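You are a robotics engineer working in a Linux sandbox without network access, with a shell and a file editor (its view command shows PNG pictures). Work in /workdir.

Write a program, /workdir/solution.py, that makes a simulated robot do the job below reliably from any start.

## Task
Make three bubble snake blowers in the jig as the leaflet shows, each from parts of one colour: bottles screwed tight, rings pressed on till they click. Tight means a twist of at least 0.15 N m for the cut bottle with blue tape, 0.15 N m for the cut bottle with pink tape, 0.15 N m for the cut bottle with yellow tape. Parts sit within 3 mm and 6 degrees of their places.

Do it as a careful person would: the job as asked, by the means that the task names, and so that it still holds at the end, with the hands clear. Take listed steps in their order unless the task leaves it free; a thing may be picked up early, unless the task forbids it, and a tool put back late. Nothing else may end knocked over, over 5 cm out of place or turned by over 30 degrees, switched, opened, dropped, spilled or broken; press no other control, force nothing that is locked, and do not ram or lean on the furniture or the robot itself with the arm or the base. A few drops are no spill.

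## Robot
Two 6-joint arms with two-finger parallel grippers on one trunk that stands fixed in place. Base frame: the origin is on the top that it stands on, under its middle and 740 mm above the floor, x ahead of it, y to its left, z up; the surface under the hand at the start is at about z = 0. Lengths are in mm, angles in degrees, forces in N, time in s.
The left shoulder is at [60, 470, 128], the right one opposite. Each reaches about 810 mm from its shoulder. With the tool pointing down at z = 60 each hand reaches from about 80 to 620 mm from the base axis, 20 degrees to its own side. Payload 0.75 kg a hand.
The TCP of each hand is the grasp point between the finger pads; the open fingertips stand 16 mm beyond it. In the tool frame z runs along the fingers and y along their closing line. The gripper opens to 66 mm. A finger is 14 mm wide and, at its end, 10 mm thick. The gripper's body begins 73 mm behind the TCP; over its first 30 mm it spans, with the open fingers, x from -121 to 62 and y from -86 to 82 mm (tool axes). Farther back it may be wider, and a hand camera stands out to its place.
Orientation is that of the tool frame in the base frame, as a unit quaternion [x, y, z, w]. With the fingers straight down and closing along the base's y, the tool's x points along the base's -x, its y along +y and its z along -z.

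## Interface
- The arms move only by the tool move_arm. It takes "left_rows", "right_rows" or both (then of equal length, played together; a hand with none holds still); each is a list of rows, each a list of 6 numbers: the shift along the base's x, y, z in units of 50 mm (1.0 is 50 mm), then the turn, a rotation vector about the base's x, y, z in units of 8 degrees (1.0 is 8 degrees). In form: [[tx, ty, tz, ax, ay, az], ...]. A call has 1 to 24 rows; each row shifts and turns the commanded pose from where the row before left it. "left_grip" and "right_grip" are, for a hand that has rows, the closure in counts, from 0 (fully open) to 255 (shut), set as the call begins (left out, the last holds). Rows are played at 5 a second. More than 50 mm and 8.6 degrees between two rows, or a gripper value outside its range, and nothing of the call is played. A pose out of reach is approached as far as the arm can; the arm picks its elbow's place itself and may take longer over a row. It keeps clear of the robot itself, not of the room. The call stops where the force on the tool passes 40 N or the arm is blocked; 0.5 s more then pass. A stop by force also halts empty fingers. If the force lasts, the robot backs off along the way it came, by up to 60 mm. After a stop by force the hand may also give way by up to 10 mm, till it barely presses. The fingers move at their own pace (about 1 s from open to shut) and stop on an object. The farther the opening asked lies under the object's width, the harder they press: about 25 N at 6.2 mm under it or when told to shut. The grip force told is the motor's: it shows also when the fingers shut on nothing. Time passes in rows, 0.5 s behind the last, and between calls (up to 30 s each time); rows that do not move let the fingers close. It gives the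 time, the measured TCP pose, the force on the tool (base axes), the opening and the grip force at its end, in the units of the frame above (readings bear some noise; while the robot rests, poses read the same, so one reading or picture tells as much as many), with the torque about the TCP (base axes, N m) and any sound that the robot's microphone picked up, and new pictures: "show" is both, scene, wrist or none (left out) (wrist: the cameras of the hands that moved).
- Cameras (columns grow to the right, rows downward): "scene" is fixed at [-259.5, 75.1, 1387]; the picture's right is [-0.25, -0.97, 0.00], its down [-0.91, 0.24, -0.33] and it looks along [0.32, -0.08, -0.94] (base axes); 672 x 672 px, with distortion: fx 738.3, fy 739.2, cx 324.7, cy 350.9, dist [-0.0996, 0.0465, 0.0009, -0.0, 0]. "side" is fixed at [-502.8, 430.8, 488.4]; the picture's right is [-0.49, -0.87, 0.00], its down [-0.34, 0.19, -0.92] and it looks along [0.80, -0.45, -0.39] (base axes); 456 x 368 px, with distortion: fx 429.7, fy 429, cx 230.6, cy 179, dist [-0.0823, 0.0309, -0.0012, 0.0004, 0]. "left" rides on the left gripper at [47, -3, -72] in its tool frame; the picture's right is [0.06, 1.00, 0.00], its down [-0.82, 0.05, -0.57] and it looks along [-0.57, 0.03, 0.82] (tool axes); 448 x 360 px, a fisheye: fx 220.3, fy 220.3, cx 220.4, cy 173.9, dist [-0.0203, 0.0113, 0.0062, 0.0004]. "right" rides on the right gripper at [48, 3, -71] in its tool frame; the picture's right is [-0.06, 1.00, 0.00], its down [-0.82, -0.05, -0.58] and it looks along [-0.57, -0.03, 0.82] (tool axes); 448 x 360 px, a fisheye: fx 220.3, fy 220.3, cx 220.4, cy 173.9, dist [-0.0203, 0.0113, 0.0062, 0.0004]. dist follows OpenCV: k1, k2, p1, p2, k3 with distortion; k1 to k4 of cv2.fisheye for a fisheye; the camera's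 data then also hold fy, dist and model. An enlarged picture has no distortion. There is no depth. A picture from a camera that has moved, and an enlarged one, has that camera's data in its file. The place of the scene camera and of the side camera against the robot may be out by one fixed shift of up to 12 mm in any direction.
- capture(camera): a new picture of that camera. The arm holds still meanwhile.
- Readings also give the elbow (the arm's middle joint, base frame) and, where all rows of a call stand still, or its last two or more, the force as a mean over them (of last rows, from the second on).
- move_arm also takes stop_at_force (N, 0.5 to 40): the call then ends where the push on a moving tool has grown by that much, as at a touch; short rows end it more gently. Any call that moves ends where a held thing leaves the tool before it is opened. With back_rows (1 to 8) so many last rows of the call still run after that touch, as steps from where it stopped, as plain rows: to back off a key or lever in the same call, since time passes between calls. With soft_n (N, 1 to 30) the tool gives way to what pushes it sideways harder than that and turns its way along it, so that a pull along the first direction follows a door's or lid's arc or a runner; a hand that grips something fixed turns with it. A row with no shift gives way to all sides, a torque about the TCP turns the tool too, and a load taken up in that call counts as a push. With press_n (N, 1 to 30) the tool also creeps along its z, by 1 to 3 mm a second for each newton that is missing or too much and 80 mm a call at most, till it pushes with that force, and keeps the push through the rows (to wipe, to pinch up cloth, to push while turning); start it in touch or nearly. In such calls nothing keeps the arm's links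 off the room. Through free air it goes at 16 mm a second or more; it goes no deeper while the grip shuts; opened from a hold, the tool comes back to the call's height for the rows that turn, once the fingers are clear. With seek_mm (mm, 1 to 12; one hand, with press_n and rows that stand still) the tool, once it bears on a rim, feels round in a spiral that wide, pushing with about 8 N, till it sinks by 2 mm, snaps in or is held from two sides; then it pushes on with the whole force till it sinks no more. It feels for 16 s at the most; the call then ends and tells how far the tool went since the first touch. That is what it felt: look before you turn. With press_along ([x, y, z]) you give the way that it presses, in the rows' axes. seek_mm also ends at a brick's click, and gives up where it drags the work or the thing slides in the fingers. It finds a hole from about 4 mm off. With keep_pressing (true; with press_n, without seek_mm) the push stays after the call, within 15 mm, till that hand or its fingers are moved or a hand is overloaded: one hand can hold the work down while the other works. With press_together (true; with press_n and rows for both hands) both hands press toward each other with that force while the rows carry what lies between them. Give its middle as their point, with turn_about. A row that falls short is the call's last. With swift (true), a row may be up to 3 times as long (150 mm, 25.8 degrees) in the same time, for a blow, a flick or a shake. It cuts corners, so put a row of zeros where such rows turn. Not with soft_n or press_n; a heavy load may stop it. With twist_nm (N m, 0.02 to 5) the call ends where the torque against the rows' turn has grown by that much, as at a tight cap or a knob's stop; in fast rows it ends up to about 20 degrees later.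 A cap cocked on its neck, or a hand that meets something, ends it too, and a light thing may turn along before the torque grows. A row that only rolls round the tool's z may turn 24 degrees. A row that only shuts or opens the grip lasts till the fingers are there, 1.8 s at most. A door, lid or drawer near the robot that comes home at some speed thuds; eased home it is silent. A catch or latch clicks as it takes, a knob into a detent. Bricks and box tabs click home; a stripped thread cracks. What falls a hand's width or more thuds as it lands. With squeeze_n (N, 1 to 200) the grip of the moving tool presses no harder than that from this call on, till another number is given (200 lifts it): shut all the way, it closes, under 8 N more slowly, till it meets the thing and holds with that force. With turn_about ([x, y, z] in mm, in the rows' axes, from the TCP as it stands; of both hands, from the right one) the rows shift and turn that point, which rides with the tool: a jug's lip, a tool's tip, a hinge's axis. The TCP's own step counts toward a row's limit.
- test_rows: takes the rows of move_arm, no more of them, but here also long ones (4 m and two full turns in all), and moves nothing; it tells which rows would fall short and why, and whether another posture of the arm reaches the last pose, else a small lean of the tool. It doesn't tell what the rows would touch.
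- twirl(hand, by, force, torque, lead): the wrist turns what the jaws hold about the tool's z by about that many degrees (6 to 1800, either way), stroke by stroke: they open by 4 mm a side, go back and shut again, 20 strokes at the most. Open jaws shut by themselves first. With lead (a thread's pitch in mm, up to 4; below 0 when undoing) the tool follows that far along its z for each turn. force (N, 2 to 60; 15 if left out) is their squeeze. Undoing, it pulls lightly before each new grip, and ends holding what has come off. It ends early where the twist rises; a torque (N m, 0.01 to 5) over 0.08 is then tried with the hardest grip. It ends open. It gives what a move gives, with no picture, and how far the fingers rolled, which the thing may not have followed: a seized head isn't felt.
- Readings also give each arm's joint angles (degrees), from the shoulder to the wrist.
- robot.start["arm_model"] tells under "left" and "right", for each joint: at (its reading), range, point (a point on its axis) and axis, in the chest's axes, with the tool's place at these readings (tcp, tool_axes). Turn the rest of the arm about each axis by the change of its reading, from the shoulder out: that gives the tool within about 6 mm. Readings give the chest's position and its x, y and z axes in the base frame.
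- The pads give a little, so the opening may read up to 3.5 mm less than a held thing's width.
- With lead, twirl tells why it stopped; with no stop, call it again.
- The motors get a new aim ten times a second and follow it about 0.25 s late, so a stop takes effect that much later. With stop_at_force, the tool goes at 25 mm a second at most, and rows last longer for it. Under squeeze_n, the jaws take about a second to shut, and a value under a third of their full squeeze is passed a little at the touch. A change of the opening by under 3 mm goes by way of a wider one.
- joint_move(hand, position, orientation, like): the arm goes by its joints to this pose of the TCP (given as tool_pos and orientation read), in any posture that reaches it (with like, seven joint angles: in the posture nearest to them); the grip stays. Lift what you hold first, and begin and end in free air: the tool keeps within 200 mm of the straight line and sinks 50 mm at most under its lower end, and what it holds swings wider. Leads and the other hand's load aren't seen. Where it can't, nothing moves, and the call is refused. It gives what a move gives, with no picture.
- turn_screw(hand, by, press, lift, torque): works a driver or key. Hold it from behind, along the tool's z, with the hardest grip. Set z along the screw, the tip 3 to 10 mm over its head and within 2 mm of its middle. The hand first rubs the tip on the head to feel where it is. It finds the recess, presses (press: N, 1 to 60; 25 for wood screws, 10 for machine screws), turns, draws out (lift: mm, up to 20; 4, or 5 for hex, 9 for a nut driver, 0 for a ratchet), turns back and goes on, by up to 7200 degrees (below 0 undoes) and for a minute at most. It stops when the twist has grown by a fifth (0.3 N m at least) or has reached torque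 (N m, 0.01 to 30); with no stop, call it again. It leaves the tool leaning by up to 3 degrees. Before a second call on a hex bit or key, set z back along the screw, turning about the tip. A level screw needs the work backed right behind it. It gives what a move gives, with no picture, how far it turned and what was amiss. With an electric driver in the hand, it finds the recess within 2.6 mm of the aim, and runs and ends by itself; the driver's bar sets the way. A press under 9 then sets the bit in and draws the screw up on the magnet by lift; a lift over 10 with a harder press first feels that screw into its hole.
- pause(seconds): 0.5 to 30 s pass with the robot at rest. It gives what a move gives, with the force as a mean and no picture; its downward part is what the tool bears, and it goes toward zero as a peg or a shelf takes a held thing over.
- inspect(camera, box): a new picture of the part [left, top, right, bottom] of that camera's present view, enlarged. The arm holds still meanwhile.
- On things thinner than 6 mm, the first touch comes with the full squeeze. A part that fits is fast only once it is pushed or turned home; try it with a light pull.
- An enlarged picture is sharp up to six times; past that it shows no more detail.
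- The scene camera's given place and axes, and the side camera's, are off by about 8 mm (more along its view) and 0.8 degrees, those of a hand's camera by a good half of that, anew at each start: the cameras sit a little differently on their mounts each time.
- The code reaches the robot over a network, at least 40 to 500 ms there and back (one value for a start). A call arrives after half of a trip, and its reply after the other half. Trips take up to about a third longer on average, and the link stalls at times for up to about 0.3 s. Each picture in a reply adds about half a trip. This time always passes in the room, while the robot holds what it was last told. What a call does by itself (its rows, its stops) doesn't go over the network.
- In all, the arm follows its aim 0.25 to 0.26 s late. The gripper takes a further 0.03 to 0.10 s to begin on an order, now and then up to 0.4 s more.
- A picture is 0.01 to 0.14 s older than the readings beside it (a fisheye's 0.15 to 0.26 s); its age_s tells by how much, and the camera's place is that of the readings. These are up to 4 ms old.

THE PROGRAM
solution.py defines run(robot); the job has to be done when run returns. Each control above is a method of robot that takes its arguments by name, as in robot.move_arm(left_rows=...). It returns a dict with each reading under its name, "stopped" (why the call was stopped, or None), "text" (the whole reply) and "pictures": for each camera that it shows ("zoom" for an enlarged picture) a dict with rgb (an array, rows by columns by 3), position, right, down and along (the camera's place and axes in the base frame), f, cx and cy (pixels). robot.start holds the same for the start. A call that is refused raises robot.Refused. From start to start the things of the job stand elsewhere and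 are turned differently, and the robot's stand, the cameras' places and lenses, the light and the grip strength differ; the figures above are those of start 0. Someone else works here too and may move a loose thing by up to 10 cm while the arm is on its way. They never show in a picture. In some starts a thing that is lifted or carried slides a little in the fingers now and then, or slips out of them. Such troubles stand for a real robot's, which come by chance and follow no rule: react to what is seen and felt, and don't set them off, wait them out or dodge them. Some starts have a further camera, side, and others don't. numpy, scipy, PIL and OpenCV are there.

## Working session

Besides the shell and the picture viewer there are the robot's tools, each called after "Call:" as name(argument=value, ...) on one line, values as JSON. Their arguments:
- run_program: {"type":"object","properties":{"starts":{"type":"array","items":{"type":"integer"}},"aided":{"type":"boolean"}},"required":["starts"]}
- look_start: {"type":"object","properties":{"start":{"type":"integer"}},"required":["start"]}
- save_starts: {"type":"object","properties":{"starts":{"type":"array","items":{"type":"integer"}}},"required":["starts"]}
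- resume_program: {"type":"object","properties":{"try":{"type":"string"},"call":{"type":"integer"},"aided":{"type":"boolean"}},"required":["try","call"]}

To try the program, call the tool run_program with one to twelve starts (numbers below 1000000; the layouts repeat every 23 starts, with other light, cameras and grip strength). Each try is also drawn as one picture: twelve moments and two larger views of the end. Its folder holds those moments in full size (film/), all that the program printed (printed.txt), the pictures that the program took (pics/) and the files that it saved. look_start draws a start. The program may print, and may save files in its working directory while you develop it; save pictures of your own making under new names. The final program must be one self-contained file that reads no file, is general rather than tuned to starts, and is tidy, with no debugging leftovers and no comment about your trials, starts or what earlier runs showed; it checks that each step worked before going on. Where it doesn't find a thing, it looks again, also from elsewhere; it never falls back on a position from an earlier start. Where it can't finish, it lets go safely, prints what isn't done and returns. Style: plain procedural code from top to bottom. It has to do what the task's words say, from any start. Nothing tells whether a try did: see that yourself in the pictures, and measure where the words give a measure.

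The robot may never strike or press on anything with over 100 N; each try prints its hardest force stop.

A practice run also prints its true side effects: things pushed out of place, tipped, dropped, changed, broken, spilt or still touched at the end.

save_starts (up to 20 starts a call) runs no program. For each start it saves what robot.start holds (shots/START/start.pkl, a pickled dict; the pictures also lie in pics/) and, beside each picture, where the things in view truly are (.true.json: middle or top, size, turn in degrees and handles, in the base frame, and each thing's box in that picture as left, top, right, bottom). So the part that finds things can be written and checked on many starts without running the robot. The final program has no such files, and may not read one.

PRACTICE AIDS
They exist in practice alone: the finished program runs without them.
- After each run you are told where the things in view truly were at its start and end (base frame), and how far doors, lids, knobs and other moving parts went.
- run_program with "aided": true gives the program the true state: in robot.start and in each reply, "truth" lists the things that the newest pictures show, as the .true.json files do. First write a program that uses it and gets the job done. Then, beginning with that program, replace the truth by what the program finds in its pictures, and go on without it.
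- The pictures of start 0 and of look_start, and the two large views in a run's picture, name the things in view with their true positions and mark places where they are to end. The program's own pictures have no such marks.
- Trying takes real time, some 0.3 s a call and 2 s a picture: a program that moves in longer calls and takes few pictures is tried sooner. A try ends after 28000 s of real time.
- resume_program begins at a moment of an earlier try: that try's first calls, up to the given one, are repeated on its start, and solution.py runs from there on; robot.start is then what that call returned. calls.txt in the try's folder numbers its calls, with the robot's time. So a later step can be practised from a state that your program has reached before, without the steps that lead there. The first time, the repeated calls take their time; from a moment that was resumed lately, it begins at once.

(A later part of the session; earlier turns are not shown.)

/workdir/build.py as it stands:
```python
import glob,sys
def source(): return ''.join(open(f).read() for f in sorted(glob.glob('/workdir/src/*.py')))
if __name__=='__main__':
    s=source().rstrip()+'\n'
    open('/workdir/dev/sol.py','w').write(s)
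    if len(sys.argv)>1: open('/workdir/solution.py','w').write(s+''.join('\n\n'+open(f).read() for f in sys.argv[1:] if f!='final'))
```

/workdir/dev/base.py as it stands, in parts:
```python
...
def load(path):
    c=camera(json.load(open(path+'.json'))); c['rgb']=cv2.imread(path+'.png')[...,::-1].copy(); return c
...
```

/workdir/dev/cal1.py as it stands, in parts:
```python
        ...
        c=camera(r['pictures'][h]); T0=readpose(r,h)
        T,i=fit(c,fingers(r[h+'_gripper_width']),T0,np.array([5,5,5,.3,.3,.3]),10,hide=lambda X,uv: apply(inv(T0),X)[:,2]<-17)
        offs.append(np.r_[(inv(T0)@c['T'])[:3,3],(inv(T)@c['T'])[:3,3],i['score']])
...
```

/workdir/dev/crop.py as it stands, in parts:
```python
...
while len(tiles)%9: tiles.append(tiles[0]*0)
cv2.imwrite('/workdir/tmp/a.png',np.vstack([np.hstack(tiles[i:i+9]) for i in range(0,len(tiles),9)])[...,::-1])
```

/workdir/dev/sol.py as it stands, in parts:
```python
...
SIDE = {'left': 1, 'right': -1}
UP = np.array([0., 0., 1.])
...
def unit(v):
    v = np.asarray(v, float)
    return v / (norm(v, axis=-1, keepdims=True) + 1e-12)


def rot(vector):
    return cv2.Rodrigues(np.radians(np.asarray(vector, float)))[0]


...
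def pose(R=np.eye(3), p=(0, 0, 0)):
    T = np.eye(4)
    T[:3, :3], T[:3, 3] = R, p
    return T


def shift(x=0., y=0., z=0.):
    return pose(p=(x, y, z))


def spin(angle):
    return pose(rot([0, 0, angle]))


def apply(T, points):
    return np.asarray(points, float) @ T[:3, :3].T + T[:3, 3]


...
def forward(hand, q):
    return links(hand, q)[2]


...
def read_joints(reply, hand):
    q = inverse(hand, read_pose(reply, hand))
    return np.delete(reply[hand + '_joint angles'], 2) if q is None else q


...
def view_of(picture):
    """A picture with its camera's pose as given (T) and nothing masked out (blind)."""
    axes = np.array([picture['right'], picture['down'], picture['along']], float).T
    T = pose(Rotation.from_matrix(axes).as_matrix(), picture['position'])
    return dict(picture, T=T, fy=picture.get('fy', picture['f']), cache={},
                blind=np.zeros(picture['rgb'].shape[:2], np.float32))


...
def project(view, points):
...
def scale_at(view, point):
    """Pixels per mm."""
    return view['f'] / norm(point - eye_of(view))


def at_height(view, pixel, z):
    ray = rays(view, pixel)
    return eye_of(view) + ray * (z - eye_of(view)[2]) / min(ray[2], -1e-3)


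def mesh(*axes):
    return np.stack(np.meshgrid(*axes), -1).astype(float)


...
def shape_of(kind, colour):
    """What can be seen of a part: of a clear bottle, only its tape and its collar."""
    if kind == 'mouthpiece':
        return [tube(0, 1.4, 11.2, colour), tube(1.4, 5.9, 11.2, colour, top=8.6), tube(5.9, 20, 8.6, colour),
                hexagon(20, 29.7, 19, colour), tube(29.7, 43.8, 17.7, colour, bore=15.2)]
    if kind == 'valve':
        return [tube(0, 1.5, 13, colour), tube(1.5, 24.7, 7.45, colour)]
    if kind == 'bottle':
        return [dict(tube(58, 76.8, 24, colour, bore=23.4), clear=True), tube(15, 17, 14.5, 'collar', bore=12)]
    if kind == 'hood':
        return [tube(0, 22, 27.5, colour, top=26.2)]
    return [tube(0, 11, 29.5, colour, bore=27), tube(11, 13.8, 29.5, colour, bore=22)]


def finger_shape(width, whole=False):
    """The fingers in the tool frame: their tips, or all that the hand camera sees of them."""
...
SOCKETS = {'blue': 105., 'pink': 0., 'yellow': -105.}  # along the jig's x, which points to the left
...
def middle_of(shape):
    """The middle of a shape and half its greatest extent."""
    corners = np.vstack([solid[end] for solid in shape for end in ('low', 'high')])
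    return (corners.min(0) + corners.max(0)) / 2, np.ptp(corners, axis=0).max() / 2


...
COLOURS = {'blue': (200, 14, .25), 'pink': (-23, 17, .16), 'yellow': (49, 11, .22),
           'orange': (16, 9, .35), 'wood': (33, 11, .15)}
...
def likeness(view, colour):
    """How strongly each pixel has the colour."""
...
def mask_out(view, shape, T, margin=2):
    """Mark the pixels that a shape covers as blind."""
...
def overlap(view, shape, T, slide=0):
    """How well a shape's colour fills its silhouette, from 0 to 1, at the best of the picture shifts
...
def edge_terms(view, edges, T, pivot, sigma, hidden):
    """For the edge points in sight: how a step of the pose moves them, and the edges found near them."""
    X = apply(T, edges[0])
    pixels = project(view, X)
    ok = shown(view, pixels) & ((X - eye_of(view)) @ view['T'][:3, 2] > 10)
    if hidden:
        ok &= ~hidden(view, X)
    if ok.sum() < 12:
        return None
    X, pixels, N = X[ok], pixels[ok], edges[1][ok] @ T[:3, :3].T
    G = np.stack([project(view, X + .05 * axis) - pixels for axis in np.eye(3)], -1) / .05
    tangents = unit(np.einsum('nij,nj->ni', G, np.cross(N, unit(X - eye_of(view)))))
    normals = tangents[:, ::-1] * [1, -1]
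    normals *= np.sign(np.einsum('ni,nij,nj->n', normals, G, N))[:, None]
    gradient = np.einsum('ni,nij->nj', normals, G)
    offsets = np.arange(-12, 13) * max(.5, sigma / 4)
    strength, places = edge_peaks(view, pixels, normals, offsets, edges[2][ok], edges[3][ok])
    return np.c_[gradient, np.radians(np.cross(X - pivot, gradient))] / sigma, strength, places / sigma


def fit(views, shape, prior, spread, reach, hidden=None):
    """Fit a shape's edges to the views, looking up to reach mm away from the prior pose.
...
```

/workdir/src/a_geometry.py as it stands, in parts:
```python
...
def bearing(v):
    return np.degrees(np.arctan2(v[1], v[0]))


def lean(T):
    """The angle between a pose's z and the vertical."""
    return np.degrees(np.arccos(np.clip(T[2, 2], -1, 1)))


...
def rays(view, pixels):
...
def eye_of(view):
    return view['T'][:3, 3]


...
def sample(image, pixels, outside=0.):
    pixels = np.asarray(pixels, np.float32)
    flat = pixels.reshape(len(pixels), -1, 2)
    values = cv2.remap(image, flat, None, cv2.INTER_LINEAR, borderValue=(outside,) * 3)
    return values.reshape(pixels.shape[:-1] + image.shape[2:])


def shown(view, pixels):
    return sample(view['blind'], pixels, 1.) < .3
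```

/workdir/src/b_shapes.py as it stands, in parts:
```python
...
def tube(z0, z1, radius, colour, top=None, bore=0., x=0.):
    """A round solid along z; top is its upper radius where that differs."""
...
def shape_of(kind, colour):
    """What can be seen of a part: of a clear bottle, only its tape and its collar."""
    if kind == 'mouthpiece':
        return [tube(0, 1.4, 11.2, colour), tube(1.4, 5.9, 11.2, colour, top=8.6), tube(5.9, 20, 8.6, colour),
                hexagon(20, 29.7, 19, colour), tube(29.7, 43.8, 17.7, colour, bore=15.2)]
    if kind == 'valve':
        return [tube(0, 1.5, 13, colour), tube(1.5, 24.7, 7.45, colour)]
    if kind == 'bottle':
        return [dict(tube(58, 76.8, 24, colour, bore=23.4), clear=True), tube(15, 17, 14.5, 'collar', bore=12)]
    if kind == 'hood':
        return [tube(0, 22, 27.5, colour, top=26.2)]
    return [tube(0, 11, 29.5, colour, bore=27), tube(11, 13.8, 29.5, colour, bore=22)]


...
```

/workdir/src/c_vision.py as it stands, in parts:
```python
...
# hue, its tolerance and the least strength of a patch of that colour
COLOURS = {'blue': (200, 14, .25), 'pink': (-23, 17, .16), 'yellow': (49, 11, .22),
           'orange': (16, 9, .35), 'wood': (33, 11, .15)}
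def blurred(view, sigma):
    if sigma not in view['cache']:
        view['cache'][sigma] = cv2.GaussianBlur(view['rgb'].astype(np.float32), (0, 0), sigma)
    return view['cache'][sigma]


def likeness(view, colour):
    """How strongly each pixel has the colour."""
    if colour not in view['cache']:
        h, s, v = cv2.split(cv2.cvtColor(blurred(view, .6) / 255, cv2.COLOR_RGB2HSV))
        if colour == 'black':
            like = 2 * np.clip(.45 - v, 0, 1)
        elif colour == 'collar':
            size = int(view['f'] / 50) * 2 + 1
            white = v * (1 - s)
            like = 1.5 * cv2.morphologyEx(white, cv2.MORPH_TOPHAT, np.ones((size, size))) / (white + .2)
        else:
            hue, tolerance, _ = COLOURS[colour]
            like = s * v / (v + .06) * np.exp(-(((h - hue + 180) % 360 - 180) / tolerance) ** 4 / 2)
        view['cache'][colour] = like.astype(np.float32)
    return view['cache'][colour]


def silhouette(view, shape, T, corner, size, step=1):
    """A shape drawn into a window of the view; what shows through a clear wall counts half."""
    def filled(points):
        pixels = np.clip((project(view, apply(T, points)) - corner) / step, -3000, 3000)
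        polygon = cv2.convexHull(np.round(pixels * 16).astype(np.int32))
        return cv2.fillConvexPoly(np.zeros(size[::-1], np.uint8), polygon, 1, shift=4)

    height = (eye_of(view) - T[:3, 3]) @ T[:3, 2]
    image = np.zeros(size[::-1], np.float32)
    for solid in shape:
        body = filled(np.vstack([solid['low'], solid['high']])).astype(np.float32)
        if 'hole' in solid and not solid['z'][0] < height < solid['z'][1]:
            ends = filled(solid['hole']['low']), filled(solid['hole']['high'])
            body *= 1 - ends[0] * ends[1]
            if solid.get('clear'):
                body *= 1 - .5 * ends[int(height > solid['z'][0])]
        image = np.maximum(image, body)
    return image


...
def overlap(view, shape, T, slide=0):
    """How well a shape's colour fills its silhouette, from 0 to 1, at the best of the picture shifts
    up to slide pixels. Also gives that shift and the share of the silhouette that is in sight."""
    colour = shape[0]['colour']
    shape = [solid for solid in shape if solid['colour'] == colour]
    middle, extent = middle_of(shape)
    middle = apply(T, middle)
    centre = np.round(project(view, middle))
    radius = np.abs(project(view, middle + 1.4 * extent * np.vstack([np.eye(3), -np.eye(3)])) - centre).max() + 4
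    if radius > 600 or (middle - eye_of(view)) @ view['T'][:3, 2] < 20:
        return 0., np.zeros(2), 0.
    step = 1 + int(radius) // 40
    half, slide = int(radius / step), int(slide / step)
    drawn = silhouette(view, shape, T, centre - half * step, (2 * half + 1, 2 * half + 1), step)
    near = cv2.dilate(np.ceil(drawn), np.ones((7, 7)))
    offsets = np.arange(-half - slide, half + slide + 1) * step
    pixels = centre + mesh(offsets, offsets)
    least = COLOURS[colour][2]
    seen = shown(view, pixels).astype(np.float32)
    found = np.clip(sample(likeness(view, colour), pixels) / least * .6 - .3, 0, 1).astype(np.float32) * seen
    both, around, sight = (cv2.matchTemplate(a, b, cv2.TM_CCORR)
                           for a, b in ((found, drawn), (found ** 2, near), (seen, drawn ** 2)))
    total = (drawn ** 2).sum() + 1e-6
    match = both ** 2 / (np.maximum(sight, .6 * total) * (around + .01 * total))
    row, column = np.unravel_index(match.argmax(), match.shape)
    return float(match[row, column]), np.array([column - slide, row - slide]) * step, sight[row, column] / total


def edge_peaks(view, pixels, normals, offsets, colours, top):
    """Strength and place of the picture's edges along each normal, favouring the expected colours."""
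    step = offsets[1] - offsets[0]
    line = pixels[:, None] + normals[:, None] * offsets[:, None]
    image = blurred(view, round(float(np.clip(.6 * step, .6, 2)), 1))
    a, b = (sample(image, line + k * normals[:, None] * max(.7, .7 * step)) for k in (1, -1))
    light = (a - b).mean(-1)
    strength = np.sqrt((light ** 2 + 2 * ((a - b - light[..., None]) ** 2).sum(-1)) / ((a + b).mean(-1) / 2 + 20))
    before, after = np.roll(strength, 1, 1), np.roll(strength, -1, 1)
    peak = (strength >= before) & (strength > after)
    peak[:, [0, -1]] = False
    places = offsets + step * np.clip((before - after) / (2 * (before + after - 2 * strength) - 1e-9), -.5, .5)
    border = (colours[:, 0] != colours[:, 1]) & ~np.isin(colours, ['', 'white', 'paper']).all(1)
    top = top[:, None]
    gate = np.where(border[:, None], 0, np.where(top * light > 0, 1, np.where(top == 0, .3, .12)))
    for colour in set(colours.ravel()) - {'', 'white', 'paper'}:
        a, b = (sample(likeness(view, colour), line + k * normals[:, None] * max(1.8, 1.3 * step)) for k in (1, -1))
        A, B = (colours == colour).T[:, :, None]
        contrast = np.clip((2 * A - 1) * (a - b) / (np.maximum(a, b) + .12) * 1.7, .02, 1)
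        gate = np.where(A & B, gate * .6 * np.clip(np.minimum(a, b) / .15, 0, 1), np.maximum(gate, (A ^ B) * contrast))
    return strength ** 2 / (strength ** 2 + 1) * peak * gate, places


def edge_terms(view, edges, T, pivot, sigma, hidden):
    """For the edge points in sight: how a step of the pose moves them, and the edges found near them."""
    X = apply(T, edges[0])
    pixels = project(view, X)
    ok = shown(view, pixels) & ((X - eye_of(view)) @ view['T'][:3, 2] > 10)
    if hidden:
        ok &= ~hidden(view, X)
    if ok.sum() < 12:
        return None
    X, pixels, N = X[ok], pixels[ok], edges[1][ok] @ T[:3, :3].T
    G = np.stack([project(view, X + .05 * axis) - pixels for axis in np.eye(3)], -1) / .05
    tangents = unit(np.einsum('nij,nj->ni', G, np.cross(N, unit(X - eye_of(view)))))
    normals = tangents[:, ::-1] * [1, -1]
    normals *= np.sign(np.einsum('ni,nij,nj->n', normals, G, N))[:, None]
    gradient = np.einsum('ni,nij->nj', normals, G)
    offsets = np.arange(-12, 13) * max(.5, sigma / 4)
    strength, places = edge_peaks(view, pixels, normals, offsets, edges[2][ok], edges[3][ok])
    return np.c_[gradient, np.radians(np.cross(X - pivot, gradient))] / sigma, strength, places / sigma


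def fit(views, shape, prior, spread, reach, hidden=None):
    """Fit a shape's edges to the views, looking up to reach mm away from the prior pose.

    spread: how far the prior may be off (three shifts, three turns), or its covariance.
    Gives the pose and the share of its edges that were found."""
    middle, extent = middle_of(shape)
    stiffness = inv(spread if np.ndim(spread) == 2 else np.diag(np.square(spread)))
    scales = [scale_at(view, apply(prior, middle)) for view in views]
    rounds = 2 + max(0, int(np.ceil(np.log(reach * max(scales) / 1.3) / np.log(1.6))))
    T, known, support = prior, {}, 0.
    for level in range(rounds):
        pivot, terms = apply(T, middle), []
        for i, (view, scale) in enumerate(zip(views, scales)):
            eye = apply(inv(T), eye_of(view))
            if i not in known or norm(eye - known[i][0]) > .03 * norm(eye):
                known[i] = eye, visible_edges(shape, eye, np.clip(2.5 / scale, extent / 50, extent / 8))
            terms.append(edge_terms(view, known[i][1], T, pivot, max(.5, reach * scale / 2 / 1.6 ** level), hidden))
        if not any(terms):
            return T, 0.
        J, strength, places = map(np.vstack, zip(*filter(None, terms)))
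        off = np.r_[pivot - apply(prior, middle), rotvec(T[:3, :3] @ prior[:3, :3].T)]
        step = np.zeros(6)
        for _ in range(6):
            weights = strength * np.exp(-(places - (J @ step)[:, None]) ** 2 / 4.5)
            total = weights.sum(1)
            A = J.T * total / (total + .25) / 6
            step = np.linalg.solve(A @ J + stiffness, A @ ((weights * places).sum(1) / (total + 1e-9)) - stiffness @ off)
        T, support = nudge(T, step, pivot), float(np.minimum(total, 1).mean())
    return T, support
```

```bash
cd /workdir/src && cat > d_map.py <<'EOF'
# ---------------------------------------------------------------- finding parts and calibrating

# outlines as (z, radius)
PROFILES = {'mouthpiece': [(0, 11.2), (6, 8.6), (19, 8.6), (20, 21), (29.7, 21), (30, 17.7), (43.8, 17.7)],
            'valve': [(0, 13), (1.5, 13), (2, 7.5), (25, 7.5)],
            'bottle': [(0, 13), (16, 14.5), (24, 14.5), (36, 20.5), (50, 24), (116, 24)],
            'hood': [(0, 27.5), (22, 26.2)],
            'ring': [(0, 29.5), (13.8, 29.5)]}
PARTS = [(kind, 'orange' if kind == 'valve' else colour) for kind in PROFILES for colour in SOCKETS]
SHAPES = {part: shape_of(*part) for part in PARTS}
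UPRIGHT = [np.eye(3)]
TIPPED = [rot([0, 0, yaw]) @ rot([0, tilt, 0]) for tilt in (45, 68, 95) for yaw in range(0, 360, 20)] + [rot([0, 180, 0])]


def height_of(kind):
    return PROFILES[kind][-1][0]


def centre_of(thing):
    """The middle of a thing's coloured portion."""
    coloured = [solid for solid in SHAPES[thing['part']] if solid['colour'] != 'collar']
    return apply(thing['T'], middle_of(coloured)[0])


def lowest(kind, T):
    z, radius = np.array(PROFILES[kind]).T
    return (T[2, 3] + z * T[2, 2] - radius * norm(T[:2, 2])).min()


def patches(view, colour):
    """Middle pixel and size of each patch of a colour that may be a part on the table."""
    mask = ((likeness(view, colour) > COLOURS[colour][2]) & (view['blind'] < .3)).astype(np.uint8)
    _, _, stats, middles = cv2.connectedComponentsWithStats(cv2.morphologyEx(mask, cv2.MORPH_CLOSE, np.ones((3, 3))))
    for stat, pixel in zip(stats[1:], middles[1:]):
        p = at_height(view, pixel, 20)
        scale = scale_at(view, p)
        if -120 < p[0] < 720 and abs(p[1]) < 760 and scale > .38 and stat[4] > max(20, 110 * scale ** 2):
            yield pixel, stat[2:4].max()


def guesses(view, pixel, size, parts, attitudes):
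    """The few parts and poses on the table whose silhouettes suit a patch best."""
    found = []
    for part, R in itertools.product(parts, attitudes):
        resting = pose(R, -UP * lowest(part[0], pose(R)))
        middle = centre_of(dict(part=part, T=resting))
        match, offset, _ = overlap(view, SHAPES[part], shift(*at_height(view, pixel, middle[2]) - middle) @ resting, size / 2)
        found.append(dict(part=part, T=shift(*at_height(view, pixel + offset, middle[2]) - middle) @ resting, match=match))
    found.sort(key=lambda guess: -guess['match'])
    return [guess for guess in found[:4] if guess['match'] > max(.4, found[0]['match'] - .15)]


def fit_part(views, guess, spread, reach, hidden=None):
    """A guess fitted to the views; a mouthpiece's hexagon is tried at two turns."""
    fits = [fit(views, SHAPES[guess['part']], guess['T'] @ spin(turn), spread, reach, hidden)
            for turn in ((0, 30) if guess['part'][0] == 'mouthpiece' else (0,))]
    T, support = max(fits, key=lambda result: result[1])
    return dict(part=guess['part'], T=T, support=support)


def sightings(view):
    """The upright parts that one view shows beyond doubt, with their middles in the camera's frame."""
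    seen = []
    for colour in {colour for _, colour in PARTS}:
        parts = sorted({part for part in PARTS if part[1] == colour})
        for pixel, size in patches(view, colour):
            best = guesses(view, pixel, size, parts, UPRIGHT)[:1]
            if best and best[0]['match'] > .6 and best[0]['part'][0] != 'bottle':
                thing = fit_part([view], best[0], [25, 25, 12, 3, 3, 20], 5)
                match, _, sight = overlap(view, SHAPES[thing['part']], thing['T'])
                if match > .75 and sight > .9:
                    seen.append(dict(thing, view=view, local=apply(inv(view['T']), centre_of(thing))))
    return seen


def true_camera(arm, view):
    return forward(arm['hand'], view['joints'] + arm['offsets']) @ view['on_tool'] @ arm['mount']


def calibrate(arms, views):
    """Find each arm's joint offsets and camera mount from parts that were seen more than once."""
    seen = [sighting for view in views for sighting in sightings(view)]
    local = np.array([sighting['local'] for sighting in seen]).reshape(-1, 3)
    distance = norm(local, axis=1, keepdims=True)
    which = np.array([[view is sighting['view'] for view in views].index(True) for sighting in seen], int)
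    heights = np.array([height_of(sighting['part'][0]) / 2 for sighting in seen])
    spread = np.r_[np.tile([1.5, 1.5, 1.5, 3, 3, 4, 6, 6, 6, .6, .6, .6], 2), .02]

    def cameras(x):
        for arm, values in zip(arms.values(), x[:-1].reshape(2, 12)):
            arm.update(offsets=values[:6], mount=pose(rot(values[9:]), values[6:9]))
        return np.array([true_camera(arms[view['hand']], view) for view in views])[which]

    def places(x):
        C = cameras(x)
        directions = np.einsum('nij,nj->ni', C[:, :3, :3], unit(local))
        return C[:, :3, 3] + directions * distance * (1 + x[-1]), directions

    def residuals(x, together):
        points, directions = places(x)
        flat = points + directions * ((heights - points[:, 2]) / directions[:, 2])[:, None]
        weights = together * (directions[:, 2] / distance[:, 0]) ** 2
        miss = points - weights @ flat / weights.sum(1, keepdims=True)
        deep = (miss * directions).sum(1, keepdims=True)
        tips = [apply(arm['on_tool'] @ arm['mount'], arm['tcp']) / 1.5 for arm in arms.values()]
        return np.r_[(deep / (.02 * distance)).ravel(), ((miss - deep * directions) / (.004 * distance)).ravel(),
                     x / spread, np.ravel(tips)]

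    x = np.zeros(len(spread))
    same = np.array([[a['part'] == b['part'] for a in seen] for b in seen]).reshape(len(seen), len(seen))
    for gate in (45, 20, 8):
        points = places(x)[0][:, :2]
        together = same & (norm(points[:, None] - points, axis=-1) < gate)
        x = least_squares(residuals, x, args=(together,), loss='cauchy', f_scale=gate / 5, x_scale=spread).x
    cameras(x)
    for view in views:
        view['T'] = true_camera(arms[view['hand']], view)
    return [int((together.sum(1) > 1)[[s['view']['hand'] == hand for s in seen]].sum()) for hand in arms]


def find_fingers(arm, views):
    """Find the TCP in the hand camera's frame from the fingers' outlines."""
    arm['on_tool'] = views[0]['on_tool']
    fixed = [dict(view, T=arm['on_tool']) for view in views]
    T, _ = fit(fixed, finger_shape(views[0]['width']), np.eye(4), [5, 5, 5, .3, .3, .3], 10, lambda _, X: X[:, 2] < -17)
    arm['tcp'] = apply(inv(arm['on_tool']), T[:3, 3])


def mask_fingers(arm, view):
    R = (view['on_tool'] @ arm['mount'])[:3, :3].T
    mask_out(view, finger_shape(view['width'], True), view['T'] @ pose(R, arm['tcp']))
    if view.get('model') == 'fisheye':
        height, width = view['blind'].shape
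        view['blind'][norm(mesh(np.arange(width), np.arange(height)) - [view['cx'], view['cy']], axis=-1) > 1.02 * view['f']] = 1


def hand_view(arm, reply, picture):
    """A hand camera's picture, placed where the camera truly is."""
    view = view_of(picture)
    q = read_joints(reply, arm['hand'])
    view.update(hand=arm['hand'], joints=q, on_tool=inv(forward(arm['hand'], q)) @ view['T'],
                width=reply[arm['hand'] + '_gripper_width'])
    view['T'] = true_camera(arm, view)
    return view


EOF
cd /workdir && python3 build.py && cat > dev/t1.py <<'EOF'
import sys,pickle,json,time; sys.path.insert(0,'/workdir/dev')
from sol import *
np.set_printoptions(precision=1,suppress=True,linewidth=200)
def truth(s):
    out=[]
    for t in json.load(open(f'/workdir/shots/{s%23}/pics/000_scene.true.json'))['things']:
        k=[k for k in PROFILES if k in t['name']]; c=[c for c in SOCKETS if c in t['name']]
        out.append(dict(t,part=(k[0] if k else 'peg',c[0] if c else 'orange')))
    return out
def prep(s,run='009'):
    log=pickle.load(open(f'/workdir/runs/{run}_start{s}/log.pkl','rb'))
    arms={h:dict(hand=h,offsets=np.zeros(6),mount=np.eye(4)) for h in SIDE}; views=[]
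    for h,a in arms.items():
        vs=[hand_view(a,r,r['pictures'][h]) for r in log]; find_fingers(a,vs)
        for v in vs: mask_fingers(a,v)
        views+=vs
    n=calibrate(arms,views)
    return log,arms,views,n
if __name__=='__main__':
  for s in map(int,sys.argv[1:]):
    t0=time.time(); log,arms,views,n=prep(s); t1=time.time()-t0; th=truth(s); E=[]
    for v in views:
        for g in sightings(v):
            p=at_height(v,project(v,centre_of(g)),height_of(g['part'][0])/2)
            e=min((p[:2]-t['centre'][:2] for t in th if t['part']==g['part']),key=norm); E.append(e)
    E=np.array(E); d=norm(E,axis=1)
    print(s,'%.0fs'%t1,n,'bad',(d>15).sum(),'mean',E[d<15].mean(0),'err',np.percentile(d[d<15],[50,90,100]),*[a['offsets'] for a in arms.values()],flush=True)
    for v in views: v['cache']={}
    pickle.dump((log,arms,views),open(f'/workdir/tmp/prep{s}.pkl','wb'))
EOF
export OMP_NUM_THREADS=1; (python3 dev/t1.py 1 3 4 6 7 9 & python3 dev/t1.py 11 13 15 19 20 21; wait)
```

```text
11 8s [23, 7] bad 0 mean [-3.  -2.2] err [4.7 6.  7.9] [-0.4 -0.4  0.4  2.4 -0.1 -1.6] [ 0.1 -0.9  0.6  3.2  0.4  5.6]
1 9s [14, 20] bad 0 mean [6.9 3.1] err [ 7.6 10.3 11.9] [ 0.9  0.3 -0.4 -3.5 -1.4 -4. ] [ 0.3  0.   0.   0.8 -2.9  0.3]
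13 9s [13, 16] bad 0 mean [ 0.1 -6.2] err [10.6 13.6 14.8] [ 0.9 -0.1 -0.1 -0.9 -2.7 -0.9] [-0.6 -0.2  0.2 -1.7  1.8  0.7]
3 9s [14, 11] bad 0 mean [-2.7 -2.4] err [3.7 6.6 7.4] [ 0.2 -0.2  0.   1.9 -1.  -4.6] [-0.7 -0.9  0.8  0.6  1.3  0.2]
15 9s [9, 17] bad 0 mean [-4.9 -0.8] err [5.3 6.3 6.6] [ 0.4 -0.1  0.2 -1.3  1.   2. ] [ 0.2 -0.1  0.3 -0.9  1.5 -1.2]
4 9s [14, 15] bad 0 mean [-4.4  1.5] err [ 5.8  9.  10.2] [ 0.4 -0.4 -0.5 -1.5  2.7 -1.5] [ 0.4  0.   0.1 -0.4  0.9 -0.2]
19 9s [30, 12] bad 0 mean [-4.7  0.1] err [4.5 5.6 6.1] [ 0.5  0.1  0.  -1.2  1.   1.6] [ 0.  -0.4  0.4  0.7  0.3  0.8]
6 10s [13, 9] bad 0 mean [-4.3 -1.9] err [5.3 8.5 9. ] [ 0.  -0.1 -0.1  2.9 -0.1 -0.7] [-0.2 -0.5  0.9  1.3  0.6 -1.8]
20 8s [17, 15] bad 0 mean [-4.2 -2. ] err [ 5.2  8.9 10.6] [ 2.1  0.4 -0.3 -5.7  0.3 -1.3] [-0.1 -0.5  0.7 -0.7  1.3 -2.6]
7 11s [20, 17] bad 0 mean [-4.   1.2] err [4.1 6.3 8.8] [-1.   0.  -0.   1.7  1.6 -3. ] [-0.  -0.3  0.4  0.8 -0.5  2.2]
21 7s [6, 9] bad 5 mean [-0.7 -0.5] err [ 3.5 13.4 14.6] [-0.  -1.4  0.7 -0.1  2.9 -1.6] [ 0.  -0.1 -0.1  0.7 -1.  -2.7]
9 7s [13, 22] bad 0 mean [-2.6  0.2] err [2.8 3.7 4.1] [-0.7  0.2 -0.4  2.3  1.1  4.7] [-0.5 -0.1  0.2  1.8  1.   3. ]
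```

```bash
cd /workdir/src && cat > e_find.py <<'EOF'
def in_sight(views, thing, count=5):
    """The views that show a thing best."""
    middle = centre_of(thing)
    near = [view for view in views if scale_at(view, middle) > .35 and shown(view, project(view, [middle]))[0]]
    return sorted(near, key=lambda view: -scale_at(view, middle))[:count]


def judge(views, guess):
    """A guess fitted to all views that show it, and its merit: how well they bear it out."""
    slack = 3 if lean(guess['T']) < 10 else 12
    near = in_sight(views, guess)
    if not near:
        return dict(guess, merit=0.)
    thing = fit_part(near, guess, [15, 15, 2 * slack, slack, slack, 20], 7)
    results = [overlap(view, SHAPES[thing['part']], thing['T'], 2) for view in in_sight(views, thing, 8)]
    matches = sorted((match for match, _, sight in results if sight > .7), reverse=True)
    best = matches[:max(2, len(matches) - 2)]
    sunk = max(0, abs(lowest(thing['part'][0], thing['T']) - 6) - 12)
    thing['merit'] = sum(best) / (len(best) + .25) + thing['support'] - sunk / 40
    thing['matches'] = matches
    return thing


def covers(thing, view, pixel):
    """Whether a pixel lies on a thing's coloured portion."""
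    reach = max(radius for _, radius in PROFILES[thing['part'][0]])
    return norm(np.cross(centre_of(thing) - eye_of(view), rays(view, pixel))) < reach + 3


def find_parts(views, wanted, known):
    """Look for the wanted parts in the views, among the patches that the known things don't explain."""
    found, wanted = [], list(wanted)
    for attitudes, enough in ((UPRIGHT, 1.15), (TIPPED, .8)):
        options = [] if attitudes is UPRIGHT else options
        spots = [(view, colour, *patch) for view in views for colour in {colour for _, colour in wanted}
                 for patch in patches(view, colour)]
        for view, colour, pixel, size in sorted(spots, key=lambda spot: -scale_at(spot[0], at_height(spot[0], spot[2], 20))):
            sure = known + found + [option for option in options if option['merit'] > 1.25]
            if any(thing['part'][1] == colour and covers(thing, view, pixel) for thing in sure):
                continue
            parts = sorted({part for part in wanted if part[1] == colour})
            options += [judge(views, guess) for guess in guesses(view, pixel, size, parts, attitudes)]
        for option in sorted(options, key=lambda option: -option['merit']):
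            apart = all(norm(centre_of(option) - centre_of(thing)) > 24 for thing in known + found)
            if option['merit'] > enough and option['part'] in wanted and apart:
                wanted.remove(option['part'])
                found.append(option)
    return found


EOF
cd /workdir && python3 build.py && cat > dev/t2.py <<'EOF'
from t1 import *
def report(s,found):
    th=truth(s); out=[]; used=[]
    mid=lambda g: apply(g['T'],[0,0,height_of(g['part'][0])/2])
    for t in th:
        if t['part'][0]=='peg': continue
        c=[g for g in found if g['part']==t['part']]
        g=min(c,key=lambda g:norm(mid(g)-t['centre'])) if c else None
        if g is None or norm(mid(g)-t['centre'])>22: out.append(f"MISS {t['part']} {t['centre']} tilt {t['tilt']}"); continue
        used.append(id(g))
        if t['tilt']>5 or lean(g['T'])>6 or g['merit']<1.2: out.append(f"{t['part']} err {mid(g)-t['centre']} tilt {t['tilt']}/{lean(g['T']):.0f} az {bearing(g['T'][:3,2]):.0f} merit {g['merit']:.2f} sup {g['support']:.2f} {np.round(g['matches'],2).tolist()}")
    out+=[f"FALSE {g['part']} {mid(g)} tilt {lean(g['T']):.0f} merit {g['merit']:.2f} sup {g['support']:.2f} {np.round(g['matches'],2).tolist()}" for g in found if id(g) not in used]
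    return out
if __name__=='__main__':
  for s in map(int,sys.argv[1:]):
    log,arms,views=pickle.load(open(f'/workdir/tmp/prep{s}.pkl','rb'))
    t0=time.time(); found=find_parts(views,PARTS,[])
    print(s,'%.0fs'%(time.time()-t0),*report(s,found),sep='\n    ',flush=True)
    pickle.dump(found,open(f'/workdir/tmp/found{s}.pkl','wb'))
EOF
export OMP_NUM_THREADS=1; (python3 dev/t2.py 1 3 4 6 7 9 > tmp/o1 & python3 dev/t2.py 11 13 15 19 20 21 > tmp/o2; wait); cat tmp/o1 tmp/o2
```

```text
1
    66s
    ('mouthpiece', 'blue') err [6.1 1.3 0.3] tilt 0/2 az 111 merit 1.16 sup 0.33 [0.95, 0.91, 0.87]
    ('valve', 'orange') err [6.2 2.7 2.4] tilt 0/3 az -27 merit 1.13 sup 0.44 [0.78, 0.75, 0.07]
    MISS ('hood', 'blue') [154.0, -590.0, 11.0] tilt 0
    ('mouthpiece', 'pink') err [ 4.6  4.8 -1. ] tilt 0/1 az -87 merit 1.05 sup 0.27 [0.86, 0.84, 0.82, 0.82, 0.79]
    ('valve', 'orange') err [4.6 0.1 0.7] tilt 0/2 az -6 merit 1.19 sup 0.50 [0.83, 0.73, 0.7, 0.55, 0.43]
    ('mouthpiece', 'yellow') err [ 8.4  2.5 -2. ] tilt 0/1 az 134 merit 1.20 sup 0.36 [0.95, 0.95]
    ('bottle', 'blue') err [ 9.1  4.1 -0.7] tilt 72/72 az -44 merit 1.31 sup 0.50 [0.93, 0.87, 0.83, 0.82, 0.82, 0.79, 0.52]
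    MISS ('bottle', 'pink') [451.0, 361.0, 58.0] tilt 0
    ('ring', 'pink') err [ 9.5  4.3 -1.2] tilt 0/1 az 174 merit 0.90 sup 0.37 [0.66, 0.57, 0.5, 0.46, 0.24]
    ('bottle', 'yellow') err [6.6 2.5 2.9] tilt 0/1 az 61 merit 0.91 sup 0.39 [0.63, 0.53]
3
    65s
    ('mouthpiece', 'pink') err [-1.4 -2.7  1.4] tilt 0/37 az 14 merit 0.85 sup 0.25 [0.75]
    ('mouthpiece', 'yellow') err [-0.2 -2.2 -0.1] tilt 0/0 az -46 merit 1.18 sup 0.34 [0.96, 0.94]
    ('bottle', 'blue') err [-1.  -2.1  0.3] tilt 90/90 az -158 merit 1.34 sup 0.54 [0.91, 0.9, 0.89, 0.8]
    ('ring', 'blue') err [-4.1 -2.8 -1. ] tilt 0/1 az -15 merit 1.04 sup 0.32 [0.82, 0.77, 0.75, 0.44, 0.36]
    MISS ('bottle', 'pink') [344.0, 366.0, 58.0] tilt 0
    ('ring', 'pink') err [-5.5 -2.8 -0.7] tilt 0/2 az 63 merit 1.08 sup 0.46 [0.73, 0.67, 0.62, 0.6, 0.45]
    ('bottle', 'yellow') err [ 0.1 -3.3  3. ] tilt 90/90 az -177 merit 1.26 sup 0.44 [0.95, 0.89, 0.82, 0.76, 0.76]
4
    61s
    ('valve', 'orange') err [-7.6 -0.   0.1] tilt 0/1 az -82 merit 1.12 sup 0.58 [0.75, 0.47]
    ('mouthpiece', 'yellow') err [-5.7  5.1  8.2] tilt 98/97 az 26 merit 1.34 sup 0.48 [0.94, 0.94, 0.93, 0.91, 0.89, 0.79, 0.77, 0.74]
    ('bottle', 'blue') err [-5.7  0.7 -1.1] tilt 0/1 az -79 merit 0.95 sup 0.43 [0.65]
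    ('ring', 'blue') err [-5.4  0.4  0.6] tilt 0/1 az 147 merit 1.18 sup 0.39 [0.87, 0.86, 0.82, 0.57, 0.56]
    MISS ('bottle', 'pink') [199.0, 385.0, 58.0] tilt 0
    ('ring', 'pink') err [-4.  -0.5 -0.2] tilt 0/0 az -114 merit 0.87 sup 0.32 [0.65, 0.59, 0.29]
    ('bottle', 'yellow') err [-6.4  4.5  7.8] tilt 0/1 az -177 merit 1.12 sup 0.44 [0.83, 0.78, 0.71, 0.71, 0.58, 0.52, 0.52]
6
    105s
    ('mouthpiece', 'blue') err [-5.7 -2.5  0.8] tilt 0/1 az -59 merit 1.18 sup 0.36 [0.94, 0.9]
    ('bottle', 'blue') err [-4.1 -5.7 -0.4] tilt 0/1 az 107 merit 0.98 sup 0.35 [0.71, 0.7, 0.69, 0.66]
    ('ring', 'blue') err [-10.   -0.3   3.3] tilt 0/2 az -119 merit 0.90 sup 0.38 [0.79, 0.38]
    ('bottle', 'pink') err [-7.7 -0.1  1.4] tilt 0/2 az -117 merit 1.16 sup 0.38 [0.85, 0.85, 0.84, 0.79, 0.77, 0.35]
    ('ring', 'pink') err [-6.6  3.6 -0.2] tilt 0/2 az -9 merit 1.05 sup 0.39 [0.82, 0.66, 0.54]
    ('bottle', 'yellow') err [-4.  -3.4 -1.1] tilt 0/1 az 40 merit 1.03 sup 0.38 [0.76, 0.7, 0.68, 0.6]
    ('ring', 'yellow') err [-7.9  2.7 -0.2] tilt 0/3 az -7 merit 0.90 sup 0.28 [0.77, 0.75, 0.67, 0.65, 0.43, 0.37, 0.34]
7
    67s
    ('bottle', 'blue') err [-4.   1.8  0.4] tilt 0/1 az -118 merit 1.14 sup 0.46 [0.77, 0.76, 0.6]
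    ('bottle', 'pink') err [-5.2  0.1  0.5] tilt 0/0 az 73 merit 1.09 sup 0.41 [0.78, 0.74, 0.71, 0.31]
    ('ring', 'pink') err [-2.7  3.1 -0.9] tilt 0/2 az -49 merit 1.12 sup 0.40 [0.79, 0.77, 0.77, 0.23, 0.14]
    ('bottle', 'yellow') err [-5.7  1.   0.4] tilt 90/91 az 108 merit 1.23 sup 0.45 [0.93, 0.83, 0.78, 0.73]
    ('ring', 'yellow') err [-3.5  2.2 -0.2] tilt 0/2 az 18 merit 1.10 sup 0.41 [0.83, 0.8, 0.71, 0.6, 0.42, 0.35]
9
    32s
    ('valve', 'orange') err [-1.6 -0.8 -2.7] tilt 0/1 az -30 merit 0.88 sup 0.30 [0.66, 0.66, 0.18, 0.0]
    ('bottle', 'blue') err [-4.5 -0.8 20. ] tilt 0/177 az 37 merit 1.06 sup 0.39 [0.79, 0.76, 0.74, 0.69]
    ('bottle', 'pink') err [-3.9 -0.9  0.9] tilt 0/1 az -125 merit 1.04 sup 0.36 [0.77, 0.76, 0.72, 0.68, 0.67, 0.66, 0.63, 0.62]
    ('bottle', 'yellow') err [-5.3 -1.2  2. ] tilt 90/90 az 5 merit 0.94 sup 0.44 [0.75, 0.37]
11
    101s
    MISS ('bottle', 'blue') [269.0, -41.0, 70.0] tilt 0
    ('ring', 'blue') err [-3.   1.4 -0.8] tilt 0/2 az 118 merit 1.15 sup 0.43 [0.84, 0.77, 0.74]
    ('bottle', 'pink') err [-5.8 -0.6  3.5] tilt 0/3 az 81 merit 1.02 sup 0.29 [0.81, 0.79, 0.78, 0.74, 0.71]
    ('ring', 'pink') err [-5.6 -0.3 -2.3] tilt 0/178 az 148 merit 0.86 sup 0.23 [0.81, 0.69, 0.55, 0.42, 0.31]
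    ('bottle', 'yellow') err [-2.5 -4.4  0.1] tilt 0/1 az 161 merit 1.15 sup 0.46 [0.78, 0.77, 0.71, 0.67]
    ('ring', 'yellow') err [-4.7  1.3  2.5] tilt 0/7 az 67 merit 0.85 sup 0.31 [0.62, 0.6, 0.56, 0.43, 0.23]
13
    62s
    ('mouthpiece', 'blue') err [10.4 -8.7  1.3] tilt 0/2 az 150 merit 1.18 sup 0.36 [0.94, 0.91]
    MISS ('mouthpiece', 'pink') [137.0, 312.0, 22.0] tilt 0
    ('mouthpiece', 'yellow') err [  9.4 -11.   -1.4] tilt 0/1 az 10 merit 1.18 sup 0.36 [0.89, 0.88, 0.87, 0.87, 0.74]
    ('bottle', 'blue') err [-1.5 -8.3  1. ] tilt 0/1 az -104 merit 1.09 sup 0.37 [0.83, 0.79, 0.79, 0.69, 0.69, 0.64, 0.52]
    ('ring', 'blue') err [-11.   -8.8   2.8] tilt 0/167 az 152 merit 1.13 sup 0.41 [0.8, 0.78, 0.77, 0.76, 0.75]
    ('bottle', 'pink') err [ 4.7 -8.6  0.4] tilt 90/89 az 0 merit 0.89 sup 0.32 [0.81, 0.55, 0.5, 0.48, 0.47]
    ('bottle', 'yellow') err [ 5.7 -1.6 -0.7] tilt 0/1 az 85 merit 1.09 sup 0.41 [0.81, 0.74, 0.61]
    ('ring', 'yellow') err [-6.5 -5.7 -0.9] tilt 0/1 az -71 merit 1.18 sup 0.47 [0.83, 0.76, 0.76]
15
    41s
    ('mouthpiece', 'blue') err [-3.4  0.1  1.2] tilt 0/1 az 33 merit 1.19 sup 0.32 [0.94, 0.94, 0.94, 0.93, 0.92]
    ('mouthpiece', 'pink') err [-4.8  0.   0.4] tilt 0/1 az 16 merit 1.14 sup 0.32 [0.93, 0.91, 0.84]
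    ('mouthpiece', 'yellow') err [-4.5  1.  -0.3] tilt 0/1 az -17 merit 1.17 sup 0.36 [0.95, 0.88]
    ('bottle', 'blue') err [-4.6  0.3 -0.5] tilt 0/1 az 141 merit 1.11 sup 0.40 [0.79, 0.75, 0.73, 0.72, 0.66]
    MISS ('bottle', 'pink') [334.0, 391.0, 58.0] tilt 0
    MISS ('ring', 'pink') [539.0, -419.0, 7.0] tilt 0
    ('bottle', 'yellow') err [-4.6  1.1  0. ] tilt 90/90 az -177 merit 1.29 sup 0.48 [0.92, 0.9, 0.77]
19
    22s
    ('bottle', 'blue') err [-6.   0.7  0.7] tilt 48/47 az -4 merit 1.36 sup 0.50 [0.95, 0.94, 0.93, 0.93, 0.9]
    MISS ('bottle', 'pink') [217.0, 443.0, 58.0] tilt 0
    ('bottle', 'yellow') err [-4.1 -0.1 -0.3] tilt 0/1 az 178 merit 0.99 sup 0.43 [0.7]
20
    32s
    ('bottle', 'blue') err [-21.9   0.5  -0.3] tilt 90/93 az -2 merit 1.36 sup 0.53 [0.95, 0.91, 0.89]
    ('bottle', 'pink') err [-0.9  0.9  1.2] tilt 0/1 az 138 merit 1.09 sup 0.41 [0.83, 0.71, 0.69, 0.59, 0.44]
    ('ring', 'pink') err [-5.5 -2.2  0.2] tilt 0/1 az 75 merit 1.19 sup 0.46 [0.84, 0.82, 0.78, 0.76]
    ('bottle', 'yellow') err [ 0.5 -0.6 -0.8] tilt 0/1 az 123 merit 0.97 sup 0.39 [0.7, 0.62]
21
    94s
    ('mouthpiece', 'blue') err [-10.   -5.7   9.4] tilt 0/3 az 78 merit 1.17 sup 0.35 [0.94, 0.92]
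    ('mouthpiece', 'pink') err [-12.2  -5.2   4.3] tilt 0/168 az -172 merit 1.09 sup 0.33 [0.86, 0.86]
    MISS ('hood', 'pink') [138.0, -614.0, 11.0] tilt 0
    ('valve', 'orange') err [-11.1  -6.    5.7] tilt 0/3 az 81 merit 1.18 sup 0.44 [0.86, 0.82, 0.36]
    ('bottle', 'blue') err [-10.8  -4.6   0.4] tilt 90/92 az 108 merit 1.13 sup 0.33 [0.93, 0.85, 0.84, 0.75, 0.65]
    ('ring', 'blue') err [ 1.6  2.9 -5.5] tilt 0/176 az -169 merit 0.86 sup 0.50 [0.5]
    ('bottle', 'pink') err [-9.4 -3.4  6.7] tilt 0/2 az 169 merit 0.90 sup 0.22 [0.76, 0.74, 0.71, 0.68, 0.62]
    MISS ('ring', 'pink') [462.0, -251.0, 7.0] tilt 0
    ('bottle', 'yellow') err [-8.  -6.5  8.2] tilt 0/2 az 143 merit 1.03 sup 0.32 [0.86, 0.73, 0.7]
    ('ring', 'yellow') err [ 3.2  1.2 -0.5] tilt 0/1 az -117 merit 1.15 sup 0.50 [0.78, 0.68, 0.61]
```

```bash
cd /workdir && cat > dev/crop2.py <<'EOF'
from t1 import *
tiles=[]
for a in sys.argv[1:]:
    s,kind,col=a.split(','); s=int(s)
    log,arms,views=pickle.load(open(f'/workdir/tmp/prep{s}.pkl','rb'))
    t=[t for t in truth(s) if t['part']==(kind,col)][0]; P=np.array(t['centre'])
    vs=[v for v in views if shown(v,project(v,[P]))[0]]; vs.sort(key=lambda v:-scale_at(v,P))
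    for v in (vs+[None]*4)[:4]:
        if v is None: tiles+=[np.zeros((130,130,3),np.uint8)]*2; continue
        uv=tuple(project(v,P)); n=int(110*scale_at(v,P))
        im=cv2.resize(cv2.getRectSubPix(v['rgb'],(n,n),uv),(130,130),interpolation=cv2.INTER_CUBIC); cv2.putText(im,f'{s} {scale_at(v,P):.2f}',(2,12),0,.4,(255,255,0)); tiles.append(im)
        L=cv2.resize(cv2.getRectSubPix(likeness(v,col),(n,n),uv),(130,130),interpolation=cv2.INTER_CUBIC); tiles.append(cv2.applyColorMap(np.clip(L*510,0,255).astype(np.uint8),cv2.COLORMAP_JET)[...,::-1])
cv2.imwrite('/workdir/tmp/a.png',np.vstack([np.hstack(tiles[i:i+8]) for i in range(0,len(tiles),8)])[...,::-1])
EOF
cd dev; python3 crop2.py 1,ring,pink 1,bottle,pink 3,bottle,pink 4,ring,pink 6,ring,yellow 11,ring,yellow 11,bottle,blue 15,ring,pink 21,ring,pink
```

```text
(no output)
```

View /workdir/tmp/a.png

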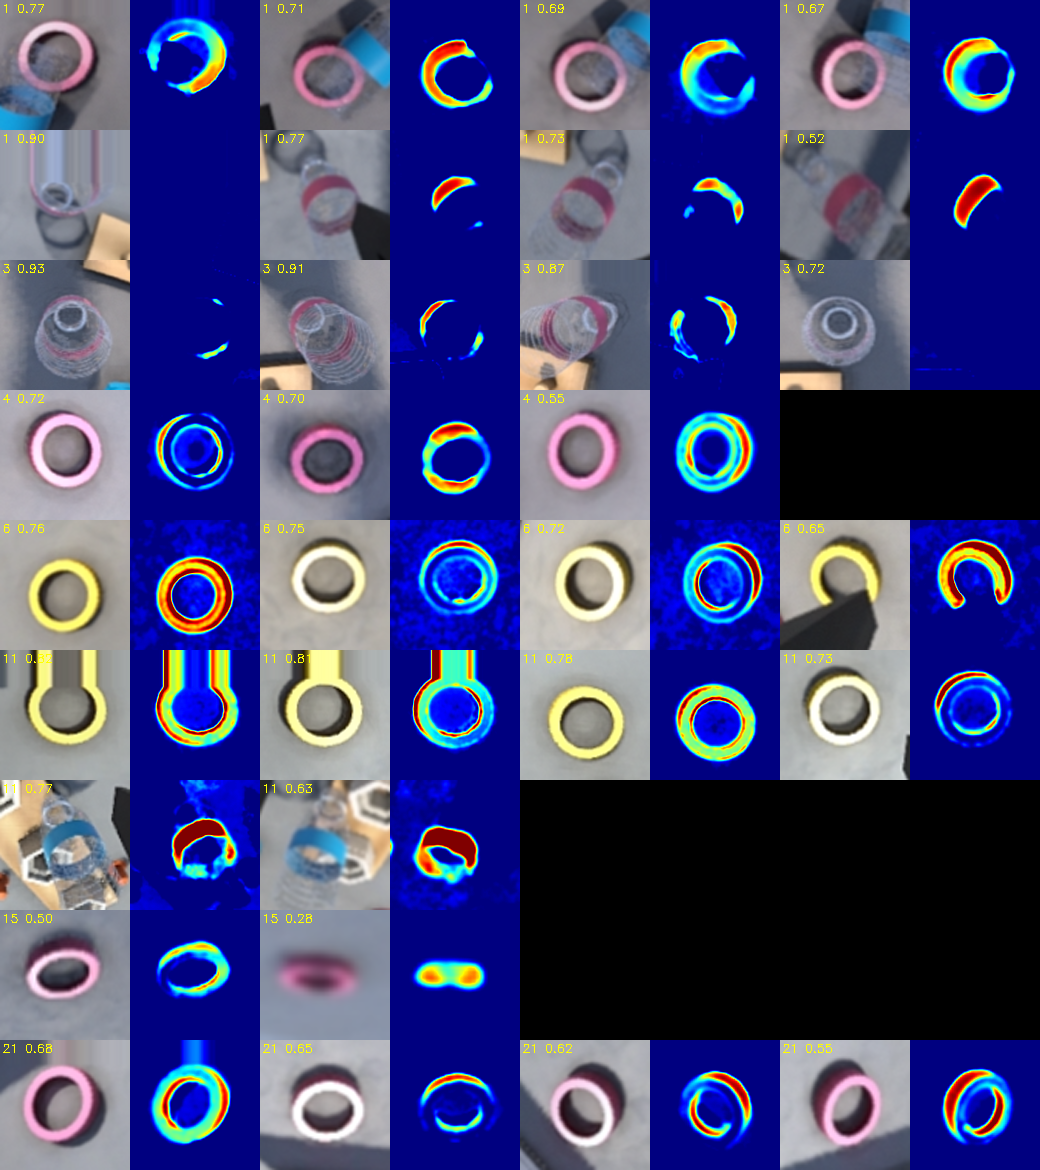

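```bash
cd /workdir && python3 - <<'EOF'
import re
p='src/c_vision.py'; s=open(p).read()
s=s.replace("'pink': (-23, 17, .16)","'pink': (-29, 24, .2)")
old=s[s.index("def likeness"):s.index("def silhouette")]
new='''def standing_out(image, size):
    """How much brighter each pixel is than its surroundings, for features under size pixels wide."""
    return cv2.morphologyEx(image, cv2.MORPH_TOPHAT, np.ones((int(size) | 1,) * 2))


def likeness(view, colour):
    """How strongly each pixel has the colour; for a glossy colour, glare counts too."""
    if colour not in view['cache']:
        h, s, v = cv2.split(cv2.cvtColor(blurred(view, .6) / 255, cv2.COLOR_RGB2HSV))
        if colour == 'black':
            like = 2 * np.clip(.45 - v, 0, 1)
        elif colour == 'collar':
            like = 1.5 * standing_out(v * (1 - s), view['f'] / 25) / (v * (1 - s) + .2)
        elif colour.startswith('glossy'):
            glare = np.clip((v - .72) / .15, 0, 1) * np.clip(standing_out(v, view['f'] / 10) / .15, 0, 1)
            hue = COLOURS[colour.split()[1]][0]
            tinted = np.exp(-(np.minimum(np.abs((h - hue + 180) % 360 - 180), 1500 * s) / 35) ** 4)
            like = np.maximum(likeness(view, colour.split()[1]), .45 * glare * tinted)
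        else:
            hue, tolerance, _ = COLOURS[colour]
            like = s * v / (v + .06) * np.exp(-(((h - hue + 180) % 360 - 180) / tolerance) ** 4 / 2)
        view['cache'][colour] = like.astype(np.float32)
    return view['cache'][colour]


'''
s=s.replace(old,new)
s=s.replace("least = COLOURS[colour][2]","least = COLOURS[colour.split()[-1]][2]")
s=s.replace("* peak * gate, places\n","* peak * gate, places, border\n")
s=s.replace("strength, places = edge_peaks(","strength, places, border = edge_peaks(").replace("strength, places / sigma\n","strength, places / sigma, border\n")
s=s.replace("J, strength, places = map(np.vstack, zip(*filter(None, terms)))","J, strength, places, border = map(np.concatenate, zip(*filter(None, terms)))")
s=s.replace("float(np.minimum(total, 1).mean())","float(np.minimum(total, 1)[border if border.any() else slice(None)].mean())")
s=s.replace("Gives the pose and the share of its edges that were found.","Gives the pose and how much of its outline was found, from 0 to 1.")
open(p,'w').write(s)
p='src/b_shapes.py'; s=open(p).read()
s=s.replace("return [tube(0, 11, 29.5, colour, bore=27), tube(11, 13.8, 29.5, colour, bore=22)]","return [tube(0, 11, 29.5, 'glossy ' + colour, bore=27), tube(11, 13.8, 29.5, 'glossy ' + colour, bore=22)]")
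open(p,'w').write(s)
EOF
python3 build.py; cat > dev/ortho.py <<'EOF'
from t1 import *
def fused(views,f,X):
    vals=[]
    for v in views:
        uv=project(v,X); ok=shown(v,uv)&(norm(X-eye_of(v),axis=-1)<600)
        a=sample(f(v),uv); a[~ok]=np.nan; vals.append(a)
    return np.nan_to_num(np.nanmedian(vals,axis=0))
import warnings; warnings.simplefilter('ignore')
ims=[]
for s in (19,7,13):
    log,arms,views=pickle.load(open(f'/workdir/tmp/prep{s}.pkl','rb'))
    g=mesh(np.arange(500,-400,-2),np.arange(320,-40,-2)); a=np.radians(63.2)
    X=np.stack([510+g[...,1]*np.cos(a),g[...,0],g[...,1]*np.sin(a)],-1)
    A=fused(views,lambda v:v['rgb'].astype(np.float32),X)
    sc=view_of(log[-1]['pictures']['scene']); B=sample(sc['rgb'].astype(np.float32),project(sc,X))
    g=mesh(np.arange(500,-400,-2),np.arange(560,200,-2)); X=np.stack([g[...,1],g[...,0],0*g[...,0]+13],-1)
    C=fused(views,lambda v:v['rgb'].astype(np.float32),X)
    ims.append(np.vstack([A,B,C]))
cv2.imwrite('/workdir/tmp/a.png',np.hstack(ims)[...,::-1])
EOF
cd dev && python3 ortho.py
```

```text
[ WARN:0@4.404] global loadsave.cpp:1063 imwrite_ Unsupported depth image for selected encoder is fallbacked to CV_8U.
```

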